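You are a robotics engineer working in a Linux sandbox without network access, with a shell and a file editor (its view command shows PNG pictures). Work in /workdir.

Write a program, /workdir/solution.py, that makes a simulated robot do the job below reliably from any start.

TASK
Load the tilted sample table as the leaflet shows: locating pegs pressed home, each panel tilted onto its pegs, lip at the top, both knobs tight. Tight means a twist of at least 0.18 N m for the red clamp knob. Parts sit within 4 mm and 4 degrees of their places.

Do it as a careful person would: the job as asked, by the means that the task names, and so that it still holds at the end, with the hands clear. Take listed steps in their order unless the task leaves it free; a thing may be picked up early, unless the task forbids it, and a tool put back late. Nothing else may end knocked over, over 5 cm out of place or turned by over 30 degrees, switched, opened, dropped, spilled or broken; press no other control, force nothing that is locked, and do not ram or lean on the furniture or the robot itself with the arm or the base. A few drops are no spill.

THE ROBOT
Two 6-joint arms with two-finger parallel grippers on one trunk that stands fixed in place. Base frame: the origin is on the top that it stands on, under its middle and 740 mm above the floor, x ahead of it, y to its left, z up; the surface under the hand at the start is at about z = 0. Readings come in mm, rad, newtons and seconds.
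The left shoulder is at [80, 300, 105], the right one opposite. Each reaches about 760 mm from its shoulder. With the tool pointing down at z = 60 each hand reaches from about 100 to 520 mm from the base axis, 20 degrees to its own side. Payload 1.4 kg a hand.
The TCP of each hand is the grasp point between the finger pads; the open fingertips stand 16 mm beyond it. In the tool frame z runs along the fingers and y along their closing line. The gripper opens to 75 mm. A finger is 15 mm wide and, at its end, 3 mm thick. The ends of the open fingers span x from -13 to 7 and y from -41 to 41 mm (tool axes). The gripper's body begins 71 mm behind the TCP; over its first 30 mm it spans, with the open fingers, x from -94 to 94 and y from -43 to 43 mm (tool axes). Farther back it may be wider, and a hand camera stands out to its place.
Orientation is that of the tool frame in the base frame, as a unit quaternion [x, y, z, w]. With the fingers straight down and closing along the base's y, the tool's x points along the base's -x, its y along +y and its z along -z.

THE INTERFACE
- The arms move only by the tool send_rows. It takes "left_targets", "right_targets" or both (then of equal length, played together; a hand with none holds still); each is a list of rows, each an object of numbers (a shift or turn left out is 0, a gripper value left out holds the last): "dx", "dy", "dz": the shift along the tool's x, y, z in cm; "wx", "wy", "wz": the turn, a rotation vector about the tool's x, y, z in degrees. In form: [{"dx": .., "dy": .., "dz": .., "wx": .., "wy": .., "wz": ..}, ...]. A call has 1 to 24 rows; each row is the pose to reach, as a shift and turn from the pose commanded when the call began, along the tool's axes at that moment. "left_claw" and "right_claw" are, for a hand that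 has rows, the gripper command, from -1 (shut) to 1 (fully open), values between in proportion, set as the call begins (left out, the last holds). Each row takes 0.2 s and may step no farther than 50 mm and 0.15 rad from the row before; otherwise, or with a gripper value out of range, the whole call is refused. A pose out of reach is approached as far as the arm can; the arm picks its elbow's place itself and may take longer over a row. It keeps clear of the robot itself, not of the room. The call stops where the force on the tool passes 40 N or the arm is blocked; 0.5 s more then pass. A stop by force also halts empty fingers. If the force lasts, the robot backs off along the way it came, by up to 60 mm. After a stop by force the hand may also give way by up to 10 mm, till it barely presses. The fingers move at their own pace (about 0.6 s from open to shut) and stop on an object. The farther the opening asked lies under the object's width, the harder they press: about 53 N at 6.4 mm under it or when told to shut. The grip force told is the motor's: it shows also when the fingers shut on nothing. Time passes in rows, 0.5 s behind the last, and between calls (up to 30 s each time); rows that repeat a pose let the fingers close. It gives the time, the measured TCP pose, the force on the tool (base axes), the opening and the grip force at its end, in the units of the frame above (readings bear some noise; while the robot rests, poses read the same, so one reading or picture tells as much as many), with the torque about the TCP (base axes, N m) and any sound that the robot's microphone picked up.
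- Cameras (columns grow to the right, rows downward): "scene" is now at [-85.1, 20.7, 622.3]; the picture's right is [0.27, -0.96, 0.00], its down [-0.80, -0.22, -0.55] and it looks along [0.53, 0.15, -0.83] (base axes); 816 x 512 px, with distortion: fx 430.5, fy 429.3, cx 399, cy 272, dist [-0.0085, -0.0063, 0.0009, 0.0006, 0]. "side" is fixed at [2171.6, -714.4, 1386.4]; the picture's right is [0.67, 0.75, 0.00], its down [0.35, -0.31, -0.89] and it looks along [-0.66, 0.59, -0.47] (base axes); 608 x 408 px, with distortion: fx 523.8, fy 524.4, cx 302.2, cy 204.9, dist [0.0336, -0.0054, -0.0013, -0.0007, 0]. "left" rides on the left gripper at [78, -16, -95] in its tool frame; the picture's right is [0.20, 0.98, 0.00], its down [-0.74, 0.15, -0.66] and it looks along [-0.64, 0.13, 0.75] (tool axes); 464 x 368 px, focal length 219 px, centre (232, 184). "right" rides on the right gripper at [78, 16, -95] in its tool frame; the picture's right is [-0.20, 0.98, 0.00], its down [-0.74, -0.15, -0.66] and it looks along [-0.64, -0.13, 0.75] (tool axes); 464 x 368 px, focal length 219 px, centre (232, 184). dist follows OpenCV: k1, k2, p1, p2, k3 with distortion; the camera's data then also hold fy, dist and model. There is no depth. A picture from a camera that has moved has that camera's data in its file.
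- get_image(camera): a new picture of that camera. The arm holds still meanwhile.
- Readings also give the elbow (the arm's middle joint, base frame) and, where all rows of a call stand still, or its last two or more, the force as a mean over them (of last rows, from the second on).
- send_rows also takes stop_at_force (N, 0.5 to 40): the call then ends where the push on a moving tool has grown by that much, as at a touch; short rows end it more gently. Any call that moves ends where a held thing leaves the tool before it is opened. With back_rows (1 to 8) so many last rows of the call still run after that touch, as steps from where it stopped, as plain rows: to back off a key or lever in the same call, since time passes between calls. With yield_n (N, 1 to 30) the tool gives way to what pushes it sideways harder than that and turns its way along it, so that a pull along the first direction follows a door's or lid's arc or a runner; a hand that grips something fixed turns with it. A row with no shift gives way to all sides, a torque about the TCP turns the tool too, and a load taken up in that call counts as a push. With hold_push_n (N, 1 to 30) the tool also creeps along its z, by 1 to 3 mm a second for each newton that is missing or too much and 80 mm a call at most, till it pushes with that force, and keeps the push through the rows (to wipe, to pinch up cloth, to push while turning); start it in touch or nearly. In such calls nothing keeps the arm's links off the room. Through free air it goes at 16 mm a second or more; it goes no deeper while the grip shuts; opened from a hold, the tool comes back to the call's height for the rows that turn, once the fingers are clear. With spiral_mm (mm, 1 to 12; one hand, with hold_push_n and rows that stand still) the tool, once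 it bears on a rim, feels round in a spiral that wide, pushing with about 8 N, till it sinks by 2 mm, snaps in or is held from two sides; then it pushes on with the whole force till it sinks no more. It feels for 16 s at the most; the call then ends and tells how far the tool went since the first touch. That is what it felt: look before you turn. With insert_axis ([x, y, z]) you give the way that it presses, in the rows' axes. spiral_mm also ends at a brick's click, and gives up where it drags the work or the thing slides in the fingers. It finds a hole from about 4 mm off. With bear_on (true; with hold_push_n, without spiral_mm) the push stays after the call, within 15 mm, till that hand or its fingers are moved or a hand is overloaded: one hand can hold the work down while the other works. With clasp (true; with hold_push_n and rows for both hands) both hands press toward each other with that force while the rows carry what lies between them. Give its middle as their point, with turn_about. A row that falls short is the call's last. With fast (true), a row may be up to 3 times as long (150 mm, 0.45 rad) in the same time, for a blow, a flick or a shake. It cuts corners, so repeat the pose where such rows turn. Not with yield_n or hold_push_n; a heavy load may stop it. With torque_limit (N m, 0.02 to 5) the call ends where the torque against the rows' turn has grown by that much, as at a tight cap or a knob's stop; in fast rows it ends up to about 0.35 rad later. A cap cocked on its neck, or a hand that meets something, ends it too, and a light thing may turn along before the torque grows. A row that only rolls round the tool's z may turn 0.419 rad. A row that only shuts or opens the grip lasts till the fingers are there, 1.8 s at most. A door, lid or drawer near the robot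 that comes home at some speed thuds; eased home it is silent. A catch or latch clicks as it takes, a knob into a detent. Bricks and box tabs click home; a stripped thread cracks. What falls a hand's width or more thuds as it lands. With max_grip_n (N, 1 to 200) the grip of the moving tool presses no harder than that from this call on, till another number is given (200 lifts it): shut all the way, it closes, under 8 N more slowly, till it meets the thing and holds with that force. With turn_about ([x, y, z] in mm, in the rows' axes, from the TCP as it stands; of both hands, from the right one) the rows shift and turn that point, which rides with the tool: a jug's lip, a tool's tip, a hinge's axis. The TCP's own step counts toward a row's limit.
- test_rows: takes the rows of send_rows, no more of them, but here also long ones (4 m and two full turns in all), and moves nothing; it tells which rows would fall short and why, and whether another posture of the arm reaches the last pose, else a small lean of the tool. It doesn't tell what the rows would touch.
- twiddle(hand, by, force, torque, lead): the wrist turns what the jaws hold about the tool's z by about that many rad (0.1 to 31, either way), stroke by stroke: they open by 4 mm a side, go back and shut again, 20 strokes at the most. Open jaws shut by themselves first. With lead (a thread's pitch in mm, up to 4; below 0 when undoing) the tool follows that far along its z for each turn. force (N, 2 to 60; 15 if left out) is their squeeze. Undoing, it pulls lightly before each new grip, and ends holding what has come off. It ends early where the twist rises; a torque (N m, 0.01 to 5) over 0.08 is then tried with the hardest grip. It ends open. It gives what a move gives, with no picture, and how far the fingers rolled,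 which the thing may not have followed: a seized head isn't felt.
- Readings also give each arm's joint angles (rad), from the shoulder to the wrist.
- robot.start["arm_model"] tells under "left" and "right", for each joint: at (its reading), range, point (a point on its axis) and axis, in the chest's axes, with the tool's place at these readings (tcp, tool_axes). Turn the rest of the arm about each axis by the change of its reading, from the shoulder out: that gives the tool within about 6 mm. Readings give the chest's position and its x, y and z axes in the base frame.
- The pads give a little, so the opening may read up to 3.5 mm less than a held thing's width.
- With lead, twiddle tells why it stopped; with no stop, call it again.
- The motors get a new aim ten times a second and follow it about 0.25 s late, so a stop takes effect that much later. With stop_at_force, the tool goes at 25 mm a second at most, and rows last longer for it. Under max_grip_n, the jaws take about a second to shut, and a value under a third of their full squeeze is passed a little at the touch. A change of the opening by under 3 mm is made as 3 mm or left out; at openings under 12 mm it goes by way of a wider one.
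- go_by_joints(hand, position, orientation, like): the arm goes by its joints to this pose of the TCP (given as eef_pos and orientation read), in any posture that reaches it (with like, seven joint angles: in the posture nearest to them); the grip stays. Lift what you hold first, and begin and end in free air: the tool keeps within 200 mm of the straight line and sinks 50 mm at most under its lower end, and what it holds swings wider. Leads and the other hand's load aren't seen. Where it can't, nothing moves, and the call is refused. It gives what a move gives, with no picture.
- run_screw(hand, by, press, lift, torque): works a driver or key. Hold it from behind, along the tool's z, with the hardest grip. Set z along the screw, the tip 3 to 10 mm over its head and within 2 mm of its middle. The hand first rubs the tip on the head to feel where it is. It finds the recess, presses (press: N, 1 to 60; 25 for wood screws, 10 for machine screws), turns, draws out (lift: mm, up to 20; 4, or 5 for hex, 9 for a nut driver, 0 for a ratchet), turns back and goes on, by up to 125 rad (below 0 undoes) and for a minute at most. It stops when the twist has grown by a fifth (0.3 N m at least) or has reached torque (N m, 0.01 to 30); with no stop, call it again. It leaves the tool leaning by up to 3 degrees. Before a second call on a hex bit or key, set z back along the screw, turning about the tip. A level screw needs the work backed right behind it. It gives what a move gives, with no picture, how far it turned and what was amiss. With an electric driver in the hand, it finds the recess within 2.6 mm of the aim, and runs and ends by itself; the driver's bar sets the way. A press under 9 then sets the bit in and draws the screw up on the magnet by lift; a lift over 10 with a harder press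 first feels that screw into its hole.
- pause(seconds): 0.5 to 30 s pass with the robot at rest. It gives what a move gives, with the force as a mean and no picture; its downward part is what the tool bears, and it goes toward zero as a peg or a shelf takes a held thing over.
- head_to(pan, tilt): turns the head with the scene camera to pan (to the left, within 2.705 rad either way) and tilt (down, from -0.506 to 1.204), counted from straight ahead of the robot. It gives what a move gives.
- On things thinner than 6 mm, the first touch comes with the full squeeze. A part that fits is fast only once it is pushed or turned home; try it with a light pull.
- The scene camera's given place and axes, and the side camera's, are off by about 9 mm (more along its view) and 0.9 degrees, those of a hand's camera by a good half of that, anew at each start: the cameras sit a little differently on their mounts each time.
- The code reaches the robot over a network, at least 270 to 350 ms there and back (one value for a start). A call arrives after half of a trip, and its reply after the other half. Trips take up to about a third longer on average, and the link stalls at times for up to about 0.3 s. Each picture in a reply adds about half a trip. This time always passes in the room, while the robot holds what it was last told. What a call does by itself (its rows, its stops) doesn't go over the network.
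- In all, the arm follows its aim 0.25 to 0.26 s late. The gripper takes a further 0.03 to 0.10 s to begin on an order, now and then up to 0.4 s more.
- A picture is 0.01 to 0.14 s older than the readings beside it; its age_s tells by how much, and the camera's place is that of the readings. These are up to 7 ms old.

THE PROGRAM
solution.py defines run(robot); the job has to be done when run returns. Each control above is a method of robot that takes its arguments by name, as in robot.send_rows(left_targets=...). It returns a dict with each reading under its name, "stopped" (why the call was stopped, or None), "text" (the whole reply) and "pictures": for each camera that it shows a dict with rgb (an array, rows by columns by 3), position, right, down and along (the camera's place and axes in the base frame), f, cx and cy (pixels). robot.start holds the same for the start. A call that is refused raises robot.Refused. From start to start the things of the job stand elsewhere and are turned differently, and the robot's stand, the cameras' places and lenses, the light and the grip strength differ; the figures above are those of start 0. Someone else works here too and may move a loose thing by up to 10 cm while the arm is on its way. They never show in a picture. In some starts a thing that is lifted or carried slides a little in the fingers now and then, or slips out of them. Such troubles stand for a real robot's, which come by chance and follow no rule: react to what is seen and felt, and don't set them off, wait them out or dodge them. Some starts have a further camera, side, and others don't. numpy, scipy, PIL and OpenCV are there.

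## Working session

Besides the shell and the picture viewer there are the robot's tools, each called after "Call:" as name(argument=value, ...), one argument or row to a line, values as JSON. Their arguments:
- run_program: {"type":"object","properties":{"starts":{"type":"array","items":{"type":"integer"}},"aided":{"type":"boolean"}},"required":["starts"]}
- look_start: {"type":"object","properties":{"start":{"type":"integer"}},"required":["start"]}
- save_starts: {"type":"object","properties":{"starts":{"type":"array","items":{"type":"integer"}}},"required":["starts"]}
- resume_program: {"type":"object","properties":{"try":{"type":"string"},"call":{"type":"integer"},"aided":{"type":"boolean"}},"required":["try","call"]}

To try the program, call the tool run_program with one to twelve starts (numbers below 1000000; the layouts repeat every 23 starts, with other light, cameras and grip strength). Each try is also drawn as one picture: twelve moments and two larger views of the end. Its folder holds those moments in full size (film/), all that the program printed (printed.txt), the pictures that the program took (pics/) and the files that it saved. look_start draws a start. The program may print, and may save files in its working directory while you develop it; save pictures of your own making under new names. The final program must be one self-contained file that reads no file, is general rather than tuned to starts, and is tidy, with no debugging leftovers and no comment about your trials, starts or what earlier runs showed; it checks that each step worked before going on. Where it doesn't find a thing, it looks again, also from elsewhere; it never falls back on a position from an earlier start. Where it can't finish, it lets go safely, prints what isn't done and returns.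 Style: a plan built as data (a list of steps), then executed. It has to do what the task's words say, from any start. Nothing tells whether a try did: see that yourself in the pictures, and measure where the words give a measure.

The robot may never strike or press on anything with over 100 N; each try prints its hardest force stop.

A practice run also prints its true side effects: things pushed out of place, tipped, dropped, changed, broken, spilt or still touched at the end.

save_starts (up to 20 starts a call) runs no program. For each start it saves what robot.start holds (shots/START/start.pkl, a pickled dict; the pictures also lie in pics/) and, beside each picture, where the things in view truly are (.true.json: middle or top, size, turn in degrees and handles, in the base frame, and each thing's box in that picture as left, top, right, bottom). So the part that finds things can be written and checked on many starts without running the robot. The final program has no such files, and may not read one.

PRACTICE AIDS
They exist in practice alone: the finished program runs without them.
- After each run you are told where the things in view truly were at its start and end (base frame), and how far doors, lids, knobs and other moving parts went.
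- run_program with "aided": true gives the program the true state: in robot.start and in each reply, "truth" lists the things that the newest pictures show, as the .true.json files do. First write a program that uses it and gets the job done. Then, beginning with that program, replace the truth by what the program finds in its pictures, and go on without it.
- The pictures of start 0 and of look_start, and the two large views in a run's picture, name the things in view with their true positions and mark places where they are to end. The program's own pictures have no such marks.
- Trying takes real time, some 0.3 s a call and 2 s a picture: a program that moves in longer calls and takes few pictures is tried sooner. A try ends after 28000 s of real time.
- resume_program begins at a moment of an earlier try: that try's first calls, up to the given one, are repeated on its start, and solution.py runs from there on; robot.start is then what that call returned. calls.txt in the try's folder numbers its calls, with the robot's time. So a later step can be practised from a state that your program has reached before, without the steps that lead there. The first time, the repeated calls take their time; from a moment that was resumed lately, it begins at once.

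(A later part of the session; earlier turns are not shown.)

```bash
cd /workdir && cat src/a_geometry.py src/b_robot.py
```

```text
"""Load the tilted sample table: six locating pegs, three panels, two clamp knobs.

Lengths are in mm and angles in rad. A pose is a 4 x 4 matrix in the base frame.
The job is the list PLAN at the end of the file; run() works through it.
"""
import itertools
from dataclasses import dataclass, replace

import cv2
import numpy as np
from numpy.linalg import inv, norm
from scipy.optimize import least_squares
from scipy.sparse.csgraph import dijkstra
from scipy.spatial.transform import Rotation

X, Y, Z = 0, 1, 2
DEG = np.pi / 180


class Setback(Exception):
    """A step did not work out; it may be tried again."""


# ---------------------------------------------------------------- geometry

def shift(x=0.0, y=0.0, z=0.0):
    x, y, z = np.broadcast_arrays(x, y, z)
    pose = np.tile(np.eye(4), x.shape + (1, 1))
    pose[..., :3, 3] = np.stack([x, y, z], -1)
    return pose


def turn(axis, angle):
    pose = np.tile(np.eye(4), np.shape(angle) + (1, 1))
    i, j = (axis + 1) % 3, (axis + 2) % 3
    pose[..., i, i] = pose[..., j, j] = np.cos(angle)
    pose[..., j, i] = np.sin(angle)
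    pose[..., i, j] = -np.sin(angle)
    return pose


def frame(rotation, position):
    pose = shift(*position)
    pose[:3, :3] = rotation
    return pose


def from_vector(vector):
    """The pose of a shift and a rotation vector."""
    return frame(cv2.Rodrigues(np.array(vector[3:], float))[0], vector[:3])


def to_vector(pose):
    return np.r_[pose[:3, 3], Rotation.from_matrix(pose[:3, :3]).as_rotvec()]


def carry(pose, points):
    """Points, given in the frame of a pose, in the frame outside it."""
    points = np.asarray(points, float)
    if points.ndim == 1:
        return pose[..., :3, :3] @ points + pose[..., :3, 3]
    return points @ np.swapaxes(pose[..., :3, :3], -1, -2) + pose[..., None, :3, 3]


def place(pose):
    return pose[..., :3, 3]


def unit(vector):
    return vector / (norm(vector, axis=-1, keepdims=True) + 1e-12)


def between(start, end, share):
    """The pose that lies a share of the straight way from start to end."""
    return start @ from_vector(to_vector(inv(start) @ end) * share)


def pointing(yaw, pitch, roll=0.0):
    """A tool whose fingers lean from straight down by pitch, toward the bearing yaw."""
    return turn(Z, yaw) @ turn(Y, np.pi - pitch) @ turn(Z, roll)


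def grid(*ranges):
    """All combinations of the values, as one flat array for each range."""
    return [values.ravel() for values in np.meshgrid(*ranges, indexing='ij')]


def circle(radius, z=0.0, count=24):
    angle = np.arange(count) * 2 * np.pi / count
    return np.c_[radius * np.cos(angle), radius * np.sin(angle), np.full(count, float(z))]


def corners(low, high):
    return np.array(list(itertools.product(*zip(low, high))), float)


def box(pose, low, high):
    """An obstacle: the way into its own frame and its half sizes."""
    low, high = np.array(low, float), np.array(high, float)
    return inv(pose @ shift(*(low + high) / 2)), (high - low) / 2


def box_distance(obstacle, points):
    inward, half = obstacle
    beyond = np.abs(points @ inward[:3, :3].T + inward[:3, 3]) - half
    return norm(np.maximum(beyond, 0), axis=-1) + np.minimum(beyond.max(-1), 0)


def balls(start, end, radius, count):
    return np.c_[np.linspace(start, end, count), np.full(count, radius)]


def ball_gap(several, single):
    """For each of several sets of balls, the gap to one other set, up to 60 mm."""
    (centres, radii), (theirs, sizes) = several, single
    near = np.all((theirs > centres.min((0, 1)) - 165) & (theirs < centres.max((0, 1)) + 165), -1)
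    squares = (centres ** 2).sum(-1)[..., None] + (theirs[near] ** 2).sum(-1) - 2 * centres @ theirs[near].T
    return (np.sqrt(np.abs(squares)) - radii[:, None] - sizes[near]).min((1, 2), initial=60)


# ---------------------------------------------------------------- the arms

SIDE = {'left': -1, 'right': 1}
LOWEST = np.array([-2.583, -1.535, 0.035, -1.535, 0.035, -2.059])
HIGHEST = np.array([3.019, 2.059, 3.054, 1.535, 3.106, 2.059])
SHOULDER = np.array([20.0, 0, 105])
UPPER_ARM = 264.0
FOREARM = np.array([-60.0, 0, 245])
WRIST = 74.0
TOOL = np.array([44.0, 0, 166.3])
FINGERTIP = 16.0
FULL_OPENING = 75.0
STICTION = np.array([4.5, 9, 10, 7.5, 8.5, 7]) / 1000    # how far each joint trails its command
STIFFNESS = np.array([80, 80, 80, 10, 10, 10])          # in N m per rad
# What a joint's reading lacks, in mrad: a fixed part, a part per N m of load, and its play.
USUAL_ERRORS = np.array([[0, 7, -6, 20, 3, 0], [0, 0.55, 0.9, 2.5, 10.5, 0], [-2.6, -0.25, 0.15, -0.2, -0.65, -0.6]]) / 1000
ERROR_DOUBT = np.array([[12, 7, 10, 42, 32, 45], [0.1, 0.4, 0.9, 2.5, 2.5, 0.1], [0.5, 0.3, 0.3, 0.3, 0.5, 0.4]]) / 1000
# How the arm's foot stands off its nominal place, as a shift and a rotation vector.
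USUAL_STAND = np.array([5, -1, -3.5, 0, -0.018, 0])
STAND_DOUBT = np.array([12, 3.5, 2.5, 0.005, 0.006, 1e-4])
JOINT_COST = np.array([1.0, 1.0, 0.8, 0.5, 0.4, 0.3])
ROW_SHIFT, ROW_TURN, ROWS = 36.0, 0.115, 24
ROW_KEYS = ('dx', 'dy', 'dz', 'wx', 'wy', 'wz')
ROOM = 20.0    # clearance on the way from one place to another


def foot(hand):
    return np.array([60.0, -300.0 * SIDE[hand], 0])


def links(hand, joints):
    """The frames of upper arm, forearm, wrist and tool."""
    side, q = SIDE[hand], np.moveaxis(joints, -1, 0)
    upper = shift(*foot(hand)) @ turn(Z, side * q[0]) @ shift(*SHOULDER) @ turn(Y, q[1])
    fore = upper @ shift(z=UPPER_ARM) @ turn(Y, q[2])
    wrist = fore @ shift(*FOREARM) @ turn(Y, q[3])
    tool = (wrist @ shift(z=WRIST) @ turn(X, side * (q[4] - np.pi / 2))
            @ turn(Z, side * q[5]) @ shift(*TOOL))
    return upper, fore, wrist, tool


def tool_pose(hand, joints):
    return links(hand, joints)[3]


def solve_joints(hand, pose):
    """The joint angles for a tool pose, elbow up; NaN where it lies too far."""
    side = SIDE[hand]
    x, y, z = np.moveaxis(carry(pose, -TOOL) - foot(hand), -1, 0)
    bearing = np.arctan2(y, x)
    local = turn(Z, -bearing) @ pose
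    pitch = np.arctan2(local[..., 0, 2], local[..., 2, 2]) % (2 * np.pi)
    out = np.hypot(x, y) - SHOULDER[X] - WRIST * np.sin(pitch)
    up = z - SHOULDER[Z] - WRIST * np.cos(pitch)
    fore = norm(FOREARM)
    cosine = (out ** 2 + up ** 2 - UPPER_ARM ** 2 - fore ** 2) / (2 * UPPER_ARM * fore)
    bend = np.arccos(np.where(np.abs(cosine) <= 1, cosine, np.nan))
    lift = np.arctan2(out, up) - np.arctan2(fore * np.sin(bend), UPPER_ARM + fore * np.cos(bend))
    elbow = bend + np.arctan2(-FOREARM[X], FOREARM[Z])
    return np.stack([side * bearing, lift, elbow, pitch - lift - elbow,
                     np.pi / 2 - side * np.arcsin(np.clip(local[..., 1, 2], -1, 1)),
                     side * np.arctan2(local[..., 1, 0], local[..., 1, 1])], -1)


def leeway(joints):
    """How far the joints are from their limits, a stretched elbow and a folded wrist."""
    low = np.maximum(LOWEST, [-2.2, -1.2, 0.55, -9, 0.35, -9])
    high = np.minimum(HIGHEST, [2.2, 9, 2.85, 9, 2.8, 9])
    return np.nan_to_num(np.minimum(joints - low, high - joints).min(-1), nan=-1.0)


def weight_torque(hand, joints):
    """Roughly what the arm's own weight asks of each joint, in N m."""
    upper, fore, wrist, tool = links(hand, joints)
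    masses = [(1.5, carry(upper, [0, 0, UPPER_ARM / 2])), (1.0, carry(fore, FOREARM / 2)),
              (0.9, carry(wrist, [-25, 0, WRIST])), (0.8, carry(tool, [-40, 0, -85]))]
    hinges = [(place(link), link[..., :3, Y]) for link in (upper, fore, wrist)]
    hinges.append((carry(wrist, [0, 0, WRIST]), SIDE[hand] * wrist[..., :3, X]))
    torque = np.zeros(np.shape(joints))
    for k, (point, axis) in enumerate(hinges):
        for mass, centre in masses[k:]:
            lever = centre - point
            torque[..., k + 1] += mass * 9.81e-3 * (lever[..., X] * axis[..., Y] - lever[..., Y] * axis[..., X])
    return torque


def row_lengths(poses):
    """The steps from each pose to the next, counted in rows."""
    turns = Rotation.from_matrix((inv(poses[:-1]) @ poses[1:])[:, :3, :3]).magnitude()
    return np.maximum(norm(np.diff(place(poses), axis=0), axis=-1) / ROW_SHIFT, turns / ROW_TURN)


def finger_balls(opening):
    """Balls (x, y, z, radius) that fill the fingers, in the tool frame."""
    parts = []
    for side, (back, count) in itertools.product((-1, 1), ((1.5, 3), (8, 3), (16, 4), (26, 4), (38, 5), (52, 5))):
        radius = 1.5 + 0.17 * back
        y, z = side * (opening / 2 + radius), FINGERTIP - back
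        parts.append(balls([6 - radius, y, z], [-6 - back + 1.4 * radius, y, z], radius, count))
    return np.vstack(parts)


def body_balls(hand):
    """Balls that fill the gripper's body and its camera."""
    parts = [balls([-74, side * 24, -80], [-13, side * 24, -80], 21, 3) for side in (-1, 1)]
    parts += [balls([-86, side * 38, -57], [-2, side * 38, -57], 9, 5) for side in (-1, 1)]
    parts.append(balls([-44, 0, -120], [-44, 0, -165], 35, 2))
    parts.append(balls([20, 8 * SIDE[hand], -112], [55, 12 * SIDE[hand], -110], 13, 2))
    return np.vstack(parts + [[86, 16 * SIDE[hand], -105, 22]])


LINK_BALLS = (balls([0, 0, 0], [0, 0, UPPER_ARM], 52, 5),
              balls([-60, 0, 0], [-60, 0, 220], 42, 5),
              np.array([[0, 0, 0, 42], [-55, 0, WRIST, 44], [0, 0, WRIST, 40]], float))


class Arm:
    """One arm: where it truly is, what it would touch, and how to move it."""

    def __init__(self, cell, hand):
        self.cell, self.hand = cell, hand
        self.aim = self.read_joints()     # the joint command that stands
        self.heading = np.zeros(6)        # the way each joint went last
        self.errors = USUAL_ERRORS
        self.stand = USUAL_STAND
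        self.told_mount = inv(self.read_pose()) @ camera_pose(cell.reading['pictures'][hand])
        self.mount = self.told_mount
        self.sightings = []
        self.held = None                  # a thing, with its pose in the tool frame

    def read(self, name):
        return self.cell.reading[f'{self.hand}_{name}']

    def read_pose(self):
        return frame(Rotation.from_quat(self.read('orientation')).as_matrix(), self.read('eef_pos'))

    def read_joints(self):
        return np.delete(self.read('joint angles'), 2)

    def width(self):
        return float(self.read('gripper_width'))

    def slack(self):
        return np.clip(self.aim - self.read_joints(), -STICTION, STICTION)

    def misreading(self, joints, heading):
        offset, give, play = self.errors
        return offset + give * weight_torque(self.hand, joints) + play * heading

    def joints(self):
        return self.read_joints() + self.misreading(self.read_joints(), self.heading)

    def base(self):
        return shift(*foot(self.hand)) @ from_vector(self.stand) @ shift(*-foot(self.hand))

    def pose(self, joints=None):
        return self.base() @ tool_pose(self.hand, self.joints() if joints is None else joints)

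    def solve(self, pose):
        return solve_joints(self.hand, inv(self.base()) @ pose)

    def shape(self, joints, opening=None, held=None, snug=0.0):
        """The centres and radii of the balls that fill the arm, from the shoulder out.

        Fingers and load, whose places are known best, count as thinner by snug.
        """
        held = held or self.held
        tip = [finger_balls(self.width() if opening is None else opening)] + ([held.balls()] if held else [])
        groups = LINK_BALLS + (np.vstack([body_balls(self.hand), np.vstack(tip) - [0, 0, 0, snug]]),)
        centres = [carry(self.base() @ link, group[:, :3]) for link, group in zip(links(self.hand, joints), groups)]
        return np.concatenate(centres, -2), np.concatenate([group[:, 3] for group in groups])

    def clearance(self, joints, ignore=(), **outfit):
        """For each posture, the gap to the nearest obstacle, up to 60 mm."""
        centres, radii = self.shape(np.atleast_2d(joints), **outfit)
        upper, outer = len(LINK_BALLS[0]), sum(map(len, LINK_BALLS[:2]))
        gap = np.minimum((centres[..., Z] - radii).min(-1), 60)
        middle, sweep = centres.mean(0), norm(np.ptp(centres, axis=0), axis=-1)
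        for name, obstacle in self.cell.obstacles():
            if name not in ignore and name != self.hand:
                near = box_distance(obstacle, middle) < 60 + radii + sweep
                if near.any():
                    gap = np.minimum(gap, (box_distance(obstacle, centres[:, near]) - radii[near]).min(-1))
        own = np.concatenate([centres[:, :upper], np.tile(foot(self.hand) + [0, 0, 45], (len(centres), 1, 1))], 1)
        apart = norm(centres[:, outer:, None] - own[:, None], axis=-1) - radii[outer:, None] - 55
        gap = np.minimum(gap, apart.min((1, 2)))
        other = self.cell.other(self)
        if other not in ignore:
            gap = np.minimum(gap, ball_gap((centres, radii), other.shape(other.joints())))
        return gap

    def route(self, goal, opening=None):
        """Postures that lead clear of everything from here to the goal."""
        ends = np.array([self.joints(), goal])
        end_gaps = self.clearance(ends, opening=opening)

        def is_free(a, b):
            way = np.linspace(a, b, 3 + int(norm((b - a) * JOINT_COST) / 0.025))
            near_ends = end_gaps - 1.5 + 40 * norm((way[:, None] - ends) * JOINT_COST, axis=-1)
            return np.all(self.clearance(way, opening=opening) >= np.minimum(near_ends.min(1), ROOM))

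        if is_free(*ends):
            return [goal]
        raised = self.solve(np.array([move for pose in self.pose(ends) for far in (30, 70, 120)
                                      for move in (shift(z=far) @ pose, pose @ shift(z=-far))]))
        for spread in (0.15, 0.3, 0.6):
            share = self.cell.chance.uniform(size=(70, 1))
            drawn = (ends[0] + share * (ends[1] - ends[0]) + spread * np.array([0, -1, 0, 0, 0, 0])
                     + spread * self.cell.chance.normal(size=(70, 6)))
            nodes = np.vstack([raised, drawn])
            nodes = nodes[leeway(nodes) > 0.03]
            nodes = np.vstack([ends, nodes[self.clearance(nodes, opening=opening) > min(ROOM, end_gaps.min() + 10)]])
            length = norm((nodes[:, None] - nodes) * JOINT_COST, axis=-1) + 0.1
            checked = set()
            for _ in range(150):
                before = dijkstra(length, indices=0, return_predecessors=True)[1]
                if before[1] < 0:
                    break
                chain = [1]
                while chain[0] != 0:
                    chain.insert(0, before[chain[0]])
                for edge in zip(chain, chain[1:]):
                    if edge not in checked and not is_free(*nodes[list(edge)]):
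                        length[edge] = length[edge[::-1]] = 0
                        break
                    checked.add(edge)
                else:
                    return list(nodes[chain[1:]])
        raise Setback(f'no free way for the {self.hand} arm')

    def send(self, aims, opening=None, heading=None, learn=0.25, **options):
        """One call whose rows are the given joint commands, with more between where they lie far apart."""
        way = np.array([self.aim, *aims])
        if np.isnan(way).any():
            raise Setback(f'out of reach for the {self.hand} arm')
        parts = np.ceil(row_lengths(tool_pose(self.hand, way)) / (3.5 if options.get('fast') else 1.2) + 1e-9).astype(int)
        way = np.vstack([np.linspace(a, b, count + 1)[1:] for a, b, count in zip(way, way[1:], parts)])
        steps = np.array([to_vector(pose) for pose in inv(tool_pose(self.hand, self.aim)) @ tool_pose(self.hand, way)])
        rows = [dict(zip(ROW_KEYS, step.tolist())) for step in steps / [10, 10, 10, DEG, DEG, DEG]]
        if opening is not None:
            options[f'{self.hand}_claw'] = float(np.clip(2 * opening / FULL_OPENING - 1, -1, 1))
        before = self.read_joints()
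        reply = self.cell.call('send_rows', **{f'{self.hand}_targets': rows}, **options)
        after = self.read_joints()
        moved = np.abs(after - before) > 0.0015
        self.heading = np.where(moved, np.sign(after - before) if heading is None else heading, self.heading)
        lead = aims[-1] - after
        usual = np.where(moved, self.heading * STICTION, np.clip(lead, -STICTION, STICTION))
        self.aim = after if reply['stopped'] else aims[-1] + learn * np.clip(usual - lead, -0.012, 0.012)
        return reply

    def follow(self, postures, opening=None, pace=1.0, **options):
        """Move through true postures, easing in and out and leading each joint by its stiction."""
        way = np.array([self.joints()] + list(postures))
        way = np.vstack([way[:1]] + [np.linspace(a, b, 13)[1:] for a, b in zip(way, way[1:])])
        effort = np.maximum(row_lengths(self.pose(way)), np.abs(np.diff(way, axis=0)).max(-1) / 0.2)
        along = np.r_[0, np.cumsum(effort / pace + 1e-9)]
        calls = int(along[-1] / (ROWS - 4)) + 1
        count = int(np.ceil(along[-1] / calls)) + 2
        speed = np.minimum(np.minimum(np.arange(1, count + 1), np.arange(count, 0, -1)) / 3, 1)
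        last = way[0]
        for call in range(calls):
            aims, heading, slack = [], self.heading, self.slack()
            for at in (call + np.cumsum(speed) / speed.sum()) * along[-1] / calls:
                posture = np.array([np.interp(at, along, column) for column in way.T])
                slack = np.clip(slack + 12 * (posture - last), -STICTION, STICTION)
                heading = np.where(np.abs(slack) >= STICTION, np.sign(slack), heading)
                aims.append(posture - self.misreading(posture, heading) + slack)
                last = posture
            reply = self.send(aims, opening, heading, **options)
            if reply['stopped']:
                break
        return reply

    def must(self, reply):
        if reply['stopped']:
            raise Setback(f"the {self.hand} arm was stopped: {reply['stopped']}")

    def go(self, goal, opening=None):
        """Move by a free route to a pose or posture."""
        goal = self.solve(goal) if np.ndim(goal) == 2 else goal
        if leeway(goal) < 0:
            raise Setback(f'out of reach for the {self.hand} arm')
        self.must(self.follow(self.route(goal, max(self.width(), opening or 0)), opening))

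    def line(self, goal, opening=None, pace=0.5, **options):
        """Move the tool straight to a pose."""
        start = self.pose()
        step = to_vector(inv(start) @ goal)
        count = 1 + int(norm(step[:3]) / 10 + norm(step[3:]) / 0.1)
        postures = self.solve(np.array([between(start, goal, k / count) for k in range(1, count + 1)]))
        if leeway(postures[-1]) < -0.03 or np.isnan(postures).any():
            raise Setback(f'out of reach for the {self.hand} arm')
        return self.follow(postures, opening, pace, **options)

    def settle(self, goal, within=1.3, tries=3, depth=1.0, about=np.eye(4), lever=30):
        """Correct what the soft joints leave of the way to a pose in free air.

        A joint that has to turn back jumps a little, so as few as possible are moved.
        """
        weights, goal = np.array([1, 1, depth, lever, lever, lever]), goal @ about
        for _ in range(tries):
            back = inv(self.pose() @ about)
            miss = weights * to_vector(back @ goal)
            nudged = back @ self.pose(self.joints() + 1e-4 * np.eye(6)) @ about
            slopes = np.array([weights * to_vector(pose) for pose in nudged]).T / 1e-4
            choices = []
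            for used in itertools.product((0, 1), repeat=6):
                part = slopes * used
                step = np.linalg.solve(part.T @ part + 400 * np.eye(6), part.T @ miss)
                jump = np.where(step * self.heading < 0, 0.003, 0.0012) * norm(part, axis=0)
                choices.append((norm(np.r_[miss - slopes @ step, jump]), step))
            left, step = min(choices, key=lambda choice: choice[0])
            if norm(miss) < max(within, 1.15 * left):
                break
            heading = np.where(step != 0, np.sign(step), self.heading)
            step -= self.errors[2] * (heading - self.heading)
            lead = np.maximum(0.65 * STICTION, np.minimum(heading * (self.aim - self.read_joints()), 1.5 * STICTION))
            aim = np.where(step != 0, self.read_joints() + step + heading * lead, self.aim)
            self.must(self.send([(self.aim + aim) / 2, aim], heading=heading, learn=0))
        return norm(weights * to_vector(inv(self.pose() @ about) @ goal))

    def strain(self, forces, point):
        """The joint offsets at which the soft joints bear with forces on a point of the tool."""
        nudged = carry(self.pose(self.joints() + 1e-4 * np.eye(6)), point)
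        return 10 * np.asarray(forces) @ (nudged - carry(self.pose(), point)).T / STIFFNESS

    def grip(self, opening, force=200):
        """Open or shut the fingers on the spot; gives their width."""
        self.send([self.aim] * 3, opening, learn=0, max_grip_n=force)
        return self.width()
```

```bash
cd /workdir && cat src/c_camera.py src/d_table.py
```

```text
# ---------------------------------------------------------------- the hand cameras

MOUNT_DOUBT = np.array([4.5, 4.5, 4.5, 0.007, 0.007, 0.007])


def camera_pose(picture):
    u, _, v = np.linalg.svd(np.c_[picture['right'], picture['down'], picture['along']])
    return frame(u @ v, picture['position'])


def finger_outline(side, opening):
    """Points around one finger, in the tool frame."""
    profile = [(6, 16, 3), (-6, 16, 3), (6, -45, 25), (-55, -35, 20), (-92, -50, 25), (6, -60, 27)]
    return np.array([(x, side * (opening / 2 + out), z) for x, z, thick in profile for out in (0, thick)])


@dataclass
class Edges:
    """Points on the outlines of a thing, each with the way its edge runs.

    Seen from the camera the thing lies to the left of that way. The contrast is
    1 where it is darker than what lies beside it, -1 where brighter, 0 where unknown.
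    """
    points: np.ndarray
    runs: np.ndarray
    contrast: np.ndarray

    @staticmethod
    def join(parts):
        return Edges(*(np.concatenate([getattr(part, name) for part in parts])
                       for name in ('points', 'runs', 'contrast')))

    @staticmethod
    def line(start, end, count, contrast=0):
        start, end = np.asarray(start, float), np.asarray(end, float)
        share = 0.08 + 0.84 * (np.arange(count)[:, None] + 0.5) / count
        return Edges(start + share * (end - start), np.tile(unit(end - start), (count, 1)), np.full(count, contrast))

    @staticmethod
    def rings(centres, radius, count, contrast=0):
        rim = circle(1, count=count)
        points = (np.asarray(centres, float)[:, None] + radius * rim).reshape(-1, 3)
        return Edges(points, np.tile(np.cross([0, 0, 1], rim), (len(centres), 1)), np.full(len(points), contrast))

    def only(self, keep):
        return Edges(self.points[keep], self.runs[keep], self.contrast[keep])


@dataclass
class Fit:
    """A pose found from edges, how well they fix it, and how many of them agree."""
    pose: np.ndarray
    information: np.ndarray
    agreeing: int
    share: float
    support: float = 0.0    # the agreeing edges, counted by their strength


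class View:
    """One picture of a hand camera."""

    def __init__(self, arm):
        picture = arm.cell.robot.get_image(camera=arm.hand)['pictures'][arm.hand]
        self.arm, self.heading, self.opening = arm, arm.heading, arm.width()
        self.rgb = cv2.GaussianBlur(np.asarray(picture['rgb'], np.float32), (0, 0), 0.6)
        self.focal, self.centre = picture['f'], np.array([picture['cx'], picture['cy']])
        self.read = solve_joints(arm.hand, camera_pose(picture) @ inv(arm.told_mount))
        self.free = np.ones(self.rgb.shape[:2], np.uint8)
        for side in (-1, 1):
            self.cover(carry(self.tool(), finger_outline(side, self.opening)), 6 if arm.sightings else 20)
        self.cover(carry(self.tool(), corners([-94, -60, -72], [9, 60, -58])), 6)

    def tool(self):
        return self.arm.pose(self.read + self.arm.misreading(self.read, self.heading))

    def camera(self):
        return self.tool() @ self.arm.mount

    def flatten(self, seen):
        return seen[..., :2] / np.maximum(seen[..., 2:], 1) * self.focal + self.centre

    def project(self, points):
        return self.flatten(carry(inv(self.camera()), points))

    def rays(self, pixels):
        pixels = (np.asarray(pixels, float) - self.centre) / self.focal
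        return np.concatenate([pixels, np.ones_like(pixels[..., :1])], -1) @ self.camera()[:3, :3].T

    def on_level(self, pixels, height):
        """Where the rays through pixels meet a level plane."""
        eye, rays = place(self.camera()), self.rays(pixels)
        return eye + rays * (height - eye[Z]) / np.minimum(rays[..., Z:], -1e-3)

    def silhouette(self, points, margin=0):
        """The mask of the convex body around points."""
        seen = carry(inv(self.camera()), points)
        mask = np.zeros(self.free.shape, np.uint8)
        if (seen[:, Z] > 5).sum() > 2:
            hull = cv2.convexHull(np.round(self.flatten(seen[seen[:, Z] > 5])).astype(np.int32))
            cv2.fillConvexPoly(mask, hull, 1)
            if margin:
                cv2.polylines(mask, [hull], True, 1, 2 * margin)
        return mask

    def cover(self, points, margin=3):
        self.free = self.free & (1 - self.silhouette(points, margin))

    def hide(self, thing, outer):
        """Leave out what a thing fills, whose pose is given in an outer frame."""
        for part in BOXES[thing.kind]:
            self.cover(carry(outer @ thing.pose, corners(*part)), 2)

    def sample(self, image, pixels):
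        return cv2.remap(image, pixels[..., 0].astype(np.float32), pixels[..., 1].astype(np.float32),
                         cv2.INTER_LINEAR, borderMode=cv2.BORDER_REPLICATE)

    def shows(self, pixels, free=None):
        free = self.free if free is None else free
        inside = np.all((pixels > 3) & (pixels < np.array(free.shape[::-1]) - 4), -1)
        column, row = np.moveaxis(np.where(inside[..., None], pixels, 0).astype(int), -1, 0)
        return inside & (free[row, column] > 0)

    def seek_edges(self, image, pixels, normals, contrast, reach):
        """Along each normal, the offset of the likeliest edge and its strength."""
        steps = np.arange(-reach - 1.5, reach + 1.6, 0.5)
        profile = np.atleast_3d(self.sample(image, pixels[:, None] + normals[:, None] * steps[:, None]))
        slope = (profile[:, 4:] + profile[:, 3:-1] - profile[:, 1:-3] - profile[:, :-4]) / 3
        steps, grey = steps[2:-2], slope.mean(-1)
        any_change = np.sqrt((slope ** 2).mean(-1) + 2 * ((slope - grey[..., None]) ** 2).mean(-1))
        strength = np.where(contrast[:, None] == 0, any_change, grey * contrast[:, None])
        peak = (strength[:, 1:-1] >= strength[:, 2:]) & (strength[:, 1:-1] >= strength[:, :-2])
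        merit = np.sqrt(np.maximum(strength, 0)) * np.exp(-0.5 * (steps / reach) ** 2)
        best, each = np.argmax(merit[:, 1:-1] * peak, 1) + 1, np.arange(len(pixels))
        before, at, after = (strength[each, best + k] for k in (-1, 0, 1))
        offset = steps[best] + 0.5 * np.clip(0.5 * (before - after) / np.minimum(before - 2 * at + after, -1e-3), -0.5, 0.5)
        return offset, np.where(peak[each, best - 1], at, 0)

    def fit(self, edges_of, pose, doubt, reaches=(6, 4, 3, 2, 2), image=None, free=None):
        """Move a pose, as far as its doubt allows, till the thing's edges lie on those in the picture."""
        image = self.rgb if image is None else image
        camera = self.camera()
        first = seen = inv(camera) @ pose
        prior = np.diag(1 / np.asarray(doubt, float) ** 2)
        for reach in reaches:
            edges = edges_of(place(inv(seen)))
            points = carry(seen, edges.points)
            edges = edges.only((points[:, Z] > 20) & self.shows(self.flatten(points), free))
            if len(edges.points) < 6:
                return Fit(pose, np.zeros((6, 6)), 0, 0.0)
            pixels = self.flatten(carry(seen, edges.points))
            runs = unit(self.flatten(carry(seen, edges.points + 0.1 * edges.runs)) - pixels)
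            normals = np.c_[-runs[:, 1], runs[:, 0]]
            offset, strength = self.seek_edges(image, pixels, normals, edges.contrast, reach)
            found = pixels + normals * offset[:, None]
            for _ in range(4):
                points = carry(seen, edges.points)
                misfit = ((found - self.flatten(points)) * normals).sum(-1)
                slope = np.c_[normals, -(normals * points[:, :2]).sum(-1) / points[:, Z]] * self.focal / points[:, Z:]
                slope = slope @ seen[:3, :3]
                slope = np.c_[slope, np.cross(edges.points, slope)]
                weight = (strength > 3) * np.clip(strength / 15, 0, 1) / (1 + (misfit / (0.25 * reach)) ** 2)
                information = slope.T @ (slope * weight[:, None])
                pull = slope.T @ (weight * misfit) - prior @ to_vector(inv(first) @ seen)
                seen = seen @ from_vector(np.linalg.solve(information + prior, pull))
        agree = (strength > 3) & (np.abs(misfit) < 1)
        return Fit(camera @ seen, information, int(agree.sum()), float(agree.mean()),
                   float((np.clip(strength / 12, 0, 1) / (1 + (misfit / 0.6) ** 2)).sum()))


def viewpoint(arm, points, distance, toward, roll=None, aside=(0.0, 0.0), gap=30):
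    """A free posture from which the camera sees the points, about along a direction."""
    points = np.atleast_2d(points)
    yaw, pitch, rolls, far = grid(np.arange(-180, 180, 15) * DEG, np.arange(0, 75, 7) * DEG,
                                  np.arange(-180, 180, 15) * DEG, distance * np.array([0.85, 1, 1.15]))
    tools = pointing(yaw, pitch, rolls)
    cameras = tools @ arm.mount
    sight = cameras[:, :3, :3] @ unit(np.array([aside[0], aside[1] - 0.45, 1]))
    astray = np.arccos(np.clip(sight @ unit(np.asarray(toward, float)), -1, 1))
    tools[:, :3, 3] = points.mean(0) - sight * far[:, None] - place(cameras)
    joints = arm.solve(tools)
    seen = carry(inv(tools @ arm.mount), points)
    across, down = np.moveaxis(seen[..., :2] / np.maximum(seen[..., 2:], 1), -1, 0)
    shown = (np.abs(across) < 0.97) & (down > -0.78) & (down < np.maximum(-0.15, 0.8 * np.abs(across) - 0.45))
    cost = (4 * astray + 3 * np.abs(np.log(far / distance)) - 5 * shown.mean(-1) + 0.3 * np.abs(joints[:, 4] - np.pi / 2)
            + 0.15 * norm((joints - arm.joints()) * JOINT_COST, axis=-1))
    if roll is not None:
        cost += 1.2 * np.abs(joints[:, 5] - roll)
    return first_free(arm, joints, cost, gap)


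def first_free(arm, joints, cost, gap, **options):
    """The cheapest of the postures that is within reach and keeps the gap."""
    order = np.flatnonzero(leeway(joints) > 0.05)
    order = order[np.argsort(cost[order])]
    for start in range(0, min(len(order), 1200), 40):
        batch = joints[order[start:start + 40]]
        free = arm.clearance(batch, **options) >= gap
        if free.any():
            return batch[free.argmax()]
    raise Setback(f'no free posture for the {arm.hand} arm')


# ---------------------------------------------------------------- the sample table
# Its frame lies on the plate, in the middle of the row of holes: x runs along the row
# to the robot's right, y up the slope, z out of the plate.

TILT = 47.3 * DEG
ROW_HEIGHT = 63.0
SLOT_PITCH = 126.0
HOLES = np.array([-156.8, -94.9, -31, 31, 94.9, 156.8])
HOLE_RADIUS = 3.85
RAILS = SLOT_PITCH * np.array([-1.5, -0.5, 0.5, 1.5])
RAIL_SPANS = ((17.7, 60.2), (119.8, 158.0))
RAIL_FOOT, RAIL_TOP, RAIL_HEIGHT = 5.5, 3.9, 5.5
PLATE = np.array([[-196.4, -18.1], [196.4, 176.2]])
STUDS = np.array([[-SLOT_PITCH / 2, 90], [SLOT_PITCH / 2, 90]])
STUD_RADIUS, STUD = 4.0, 10.0


def table_pose(x, y, yaw):
    return shift(x, y, ROW_HEIGHT) @ turn(Z, yaw - np.pi / 2) @ turn(X, TILT)


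def table_edges(eye):
    parts = [Edges.rings(np.c_[HOLES, 0 * HOLES, 0 * HOLES], HOLE_RADIUS, 12, 1)]
    (left, low), (right, high) = PLATE
    outline = [(left, low, 0), (right, low, 0), (right, high, 0), (left, high, 0)]
    parts += [Edges.line(outline[k], outline[(k + 1) % 4], count) for k, count in enumerate((40, 16, 30, 16))]
    for x, (low, high) in itertools.product(RAILS, RAIL_SPANS):
        base, top = (np.array([(x - half, low, z), (x + half, low, z), (x + half, high, z), (x - half, high, z)])
                     for half, z in ((RAIL_FOOT, 0), (RAIL_TOP, RAIL_HEIGHT)))
        for k, count in enumerate((2, 6, 2, 6)):
            following = (k + 1) % 4
            flank_shows = np.cross(base[following] - base[k], top[k] - base[k]) @ (eye - base[k]) > 0
            rim = base if flank_shows and count == 6 else top
            parts.append(Edges.line(rim[k], rim[following], count, -1))
    return Edges.join(parts)


def table_marks():
    """The holes, then the middles of the rails."""
    return np.array([(x, 0, 0) for x in HOLES] + [(x, np.mean(span), 0) for x in RAILS for span in RAIL_SPANS])


def spot_table(view, guess, reach):
    """A rough pose of the bare table, from the pattern of its dark holes and bright rails."""
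    cell = 1.5
    xs, ys = np.arange(-410 - reach[0], 410 + reach[0], cell), np.arange(-70 - reach[1], 240 + reach[1], cell)
    pixels = view.project(carry(guess, np.dstack([*np.meshgrid(xs, ys), np.ones((len(ys), len(xs)))])))
    shown = view.shows(pixels)
    grey = cv2.GaussianBlur(np.log(view.sample(view.rgb.mean(-1), pixels) + 12), (0, 0), 1)
    closed = [cv2.morphologyEx(grey, cv2.MORPH_CLOSE, np.ones(shape)) for shape in ((1, 11), (11, 1))]
    holes = np.clip((np.minimum(*closed) - grey) / 0.5, 0, 1)
    rails = np.clip(cv2.blur(cv2.morphologyEx(grey, cv2.MORPH_TOPHAT, np.ones((1, 15))), (3, 17)) / 0.3, 0, 1)
    holes, rails = (cv2.GaussianBlur(cv2.dilate(marks * shown, np.ones((5, 5))), (0, 0), 1.5) for marks in (holes, rails))
    bare = cv2.blur(-(is_bench(view.sample(view.rgb, pixels)) & shown).astype(np.float32), (9, 9))
    points = table_marks()
    marks = [(rails if y else holes, x, y) for x, y, _ in points]
    against = [(bare, x, y) for x in np.linspace(-170, 170, 5) for y in (10, 90)]
    against += [(-0.5 * rails, side * 2.5 * SLOT_PITCH, np.mean(span)) for side in (-1, 1) for span in RAIL_SPANS]
    columns, rows = (int(2 * span / cell) - 4 for span in reach)
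    best = (-np.inf, None)
    sizes = 1 + np.linspace(-1, 1, 11) * (0.05 + reach[1] / 600)
    for angle, size, taller in zip(*grid(np.arange(-9, 9.1, 1.5) * DEG, sizes, [0.92, 0.96, 1, 1.04, 1.08])):
        warp, score = turn(Z, angle)[:2, :2] @ np.diag([size, size * taller]), 0
        for image, x, y in marks + against:
            column, row = np.round((warp @ [x, y] - reach - [xs[0], ys[0]]) / cell).astype(int)
            score = score + image[row:row + rows, column:column + columns]
        row, column = np.unravel_index(score.argmax(), score.shape)
        if score[row, column] > best[0]:
            best = (score[row, column], warp, np.array([column, row]) * cell - reach)
    found = view.project(carry(guess, np.c_[points[:, :2] @ best[1].T + best[2], points[:, 2]]))
    inward = inv(view.camera()) @ guess @ shift(*best[2])
    step = least_squares(lambda step: np.r_[(view.flatten(carry(inward @ from_vector(step), points)) - found).ravel(),
                                            step[:3] / 50, step[3:] / 0.05],
                         np.zeros(6), x_scale=[1, 1, 1, 0.005, 0.005, 0.005]).x
    return view.camera() @ inward @ from_vector(step)


def is_bench(rgb):
    red, green, blue = np.moveaxis(rgb + 4, -1, 0)
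    return (green > 1.22 * red) & (green > 1.05 * blue)


@dataclass
class Sighting:
    """The table as a camera saw it, with the readings of the moment."""
    read: np.ndarray
    heading: np.ndarray
    seen: np.ndarray
    weights: np.ndarray

    @staticmethod
    def of(view, fit):
        seen = inv(view.camera()) @ fit.pose
        scatter = inv(fit.information / 3 + np.diag([1e-4] * 3 + [1] * 3))
        lever = np.eye(6)
        lever[:3, 3:] = np.cross(np.eye(3), place(inv(seen)))
        scatter += lever @ np.diag([0.25] * 3 + [0.0012] * 3) ** 2 @ lever.T
        return Sighting(view.read, view.heading, seen, np.linalg.cholesky(inv(scatter)).T)


def calibrate(cell):
    """Fit the table's place and the errors of the arms and their cameras to all sightings."""
    arms = [arm for arm in cell.arms if arm.sightings]
    scale = np.r_[ERROR_DOUBT.ravel(), STAND_DOUBT, MOUNT_DOUBT]

    def adopt(values):
        cell.table_place = values[:3] * [100, 100, 0.1]
        for arm, own in zip(arms, values[3:].reshape(len(arms), -1) * scale):
            arm.errors = USUAL_ERRORS + own[:18].reshape(3, 6)
            arm.stand = USUAL_STAND + own[18:24]
            arm.mount = arm.told_mount @ from_vector(own[24:])

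    def misfits(arm):
        read, heading, seen, weights = (np.array([getattr(each, name) for each in arm.sightings])
                                        for name in ('read', 'heading', 'seen', 'weights'))
        off = inv(arm.pose(read + arm.misreading(read, heading)) @ arm.mount @ seen) @ cell.table()
        off = np.c_[place(off), Rotation.from_matrix(off[:, :3, :3]).as_rotvec()]
        return np.einsum('nij,nj->ni', weights, off)

    def residuals(values):
        adopt(values)
        tamed = [off / (1 + (off ** 2).sum(-1, keepdims=True) / 60) ** 0.4 for off in map(misfits, arms)]
        return np.r_[np.concatenate(tamed).ravel(), values[3:], values[2]]

    start = [np.r_[(arm.errors - USUAL_ERRORS).ravel(), arm.stand - USUAL_STAND,
                   to_vector(inv(arm.told_mount) @ arm.mount)] / scale for arm in arms]
    adopt(least_squares(residuals, np.r_[cell.table_place / [100, 100, 0.1], np.concatenate(start)], max_nfev=25).x)
    return {arm.hand: norm(misfits(arm), axis=-1) for arm in arms}
```

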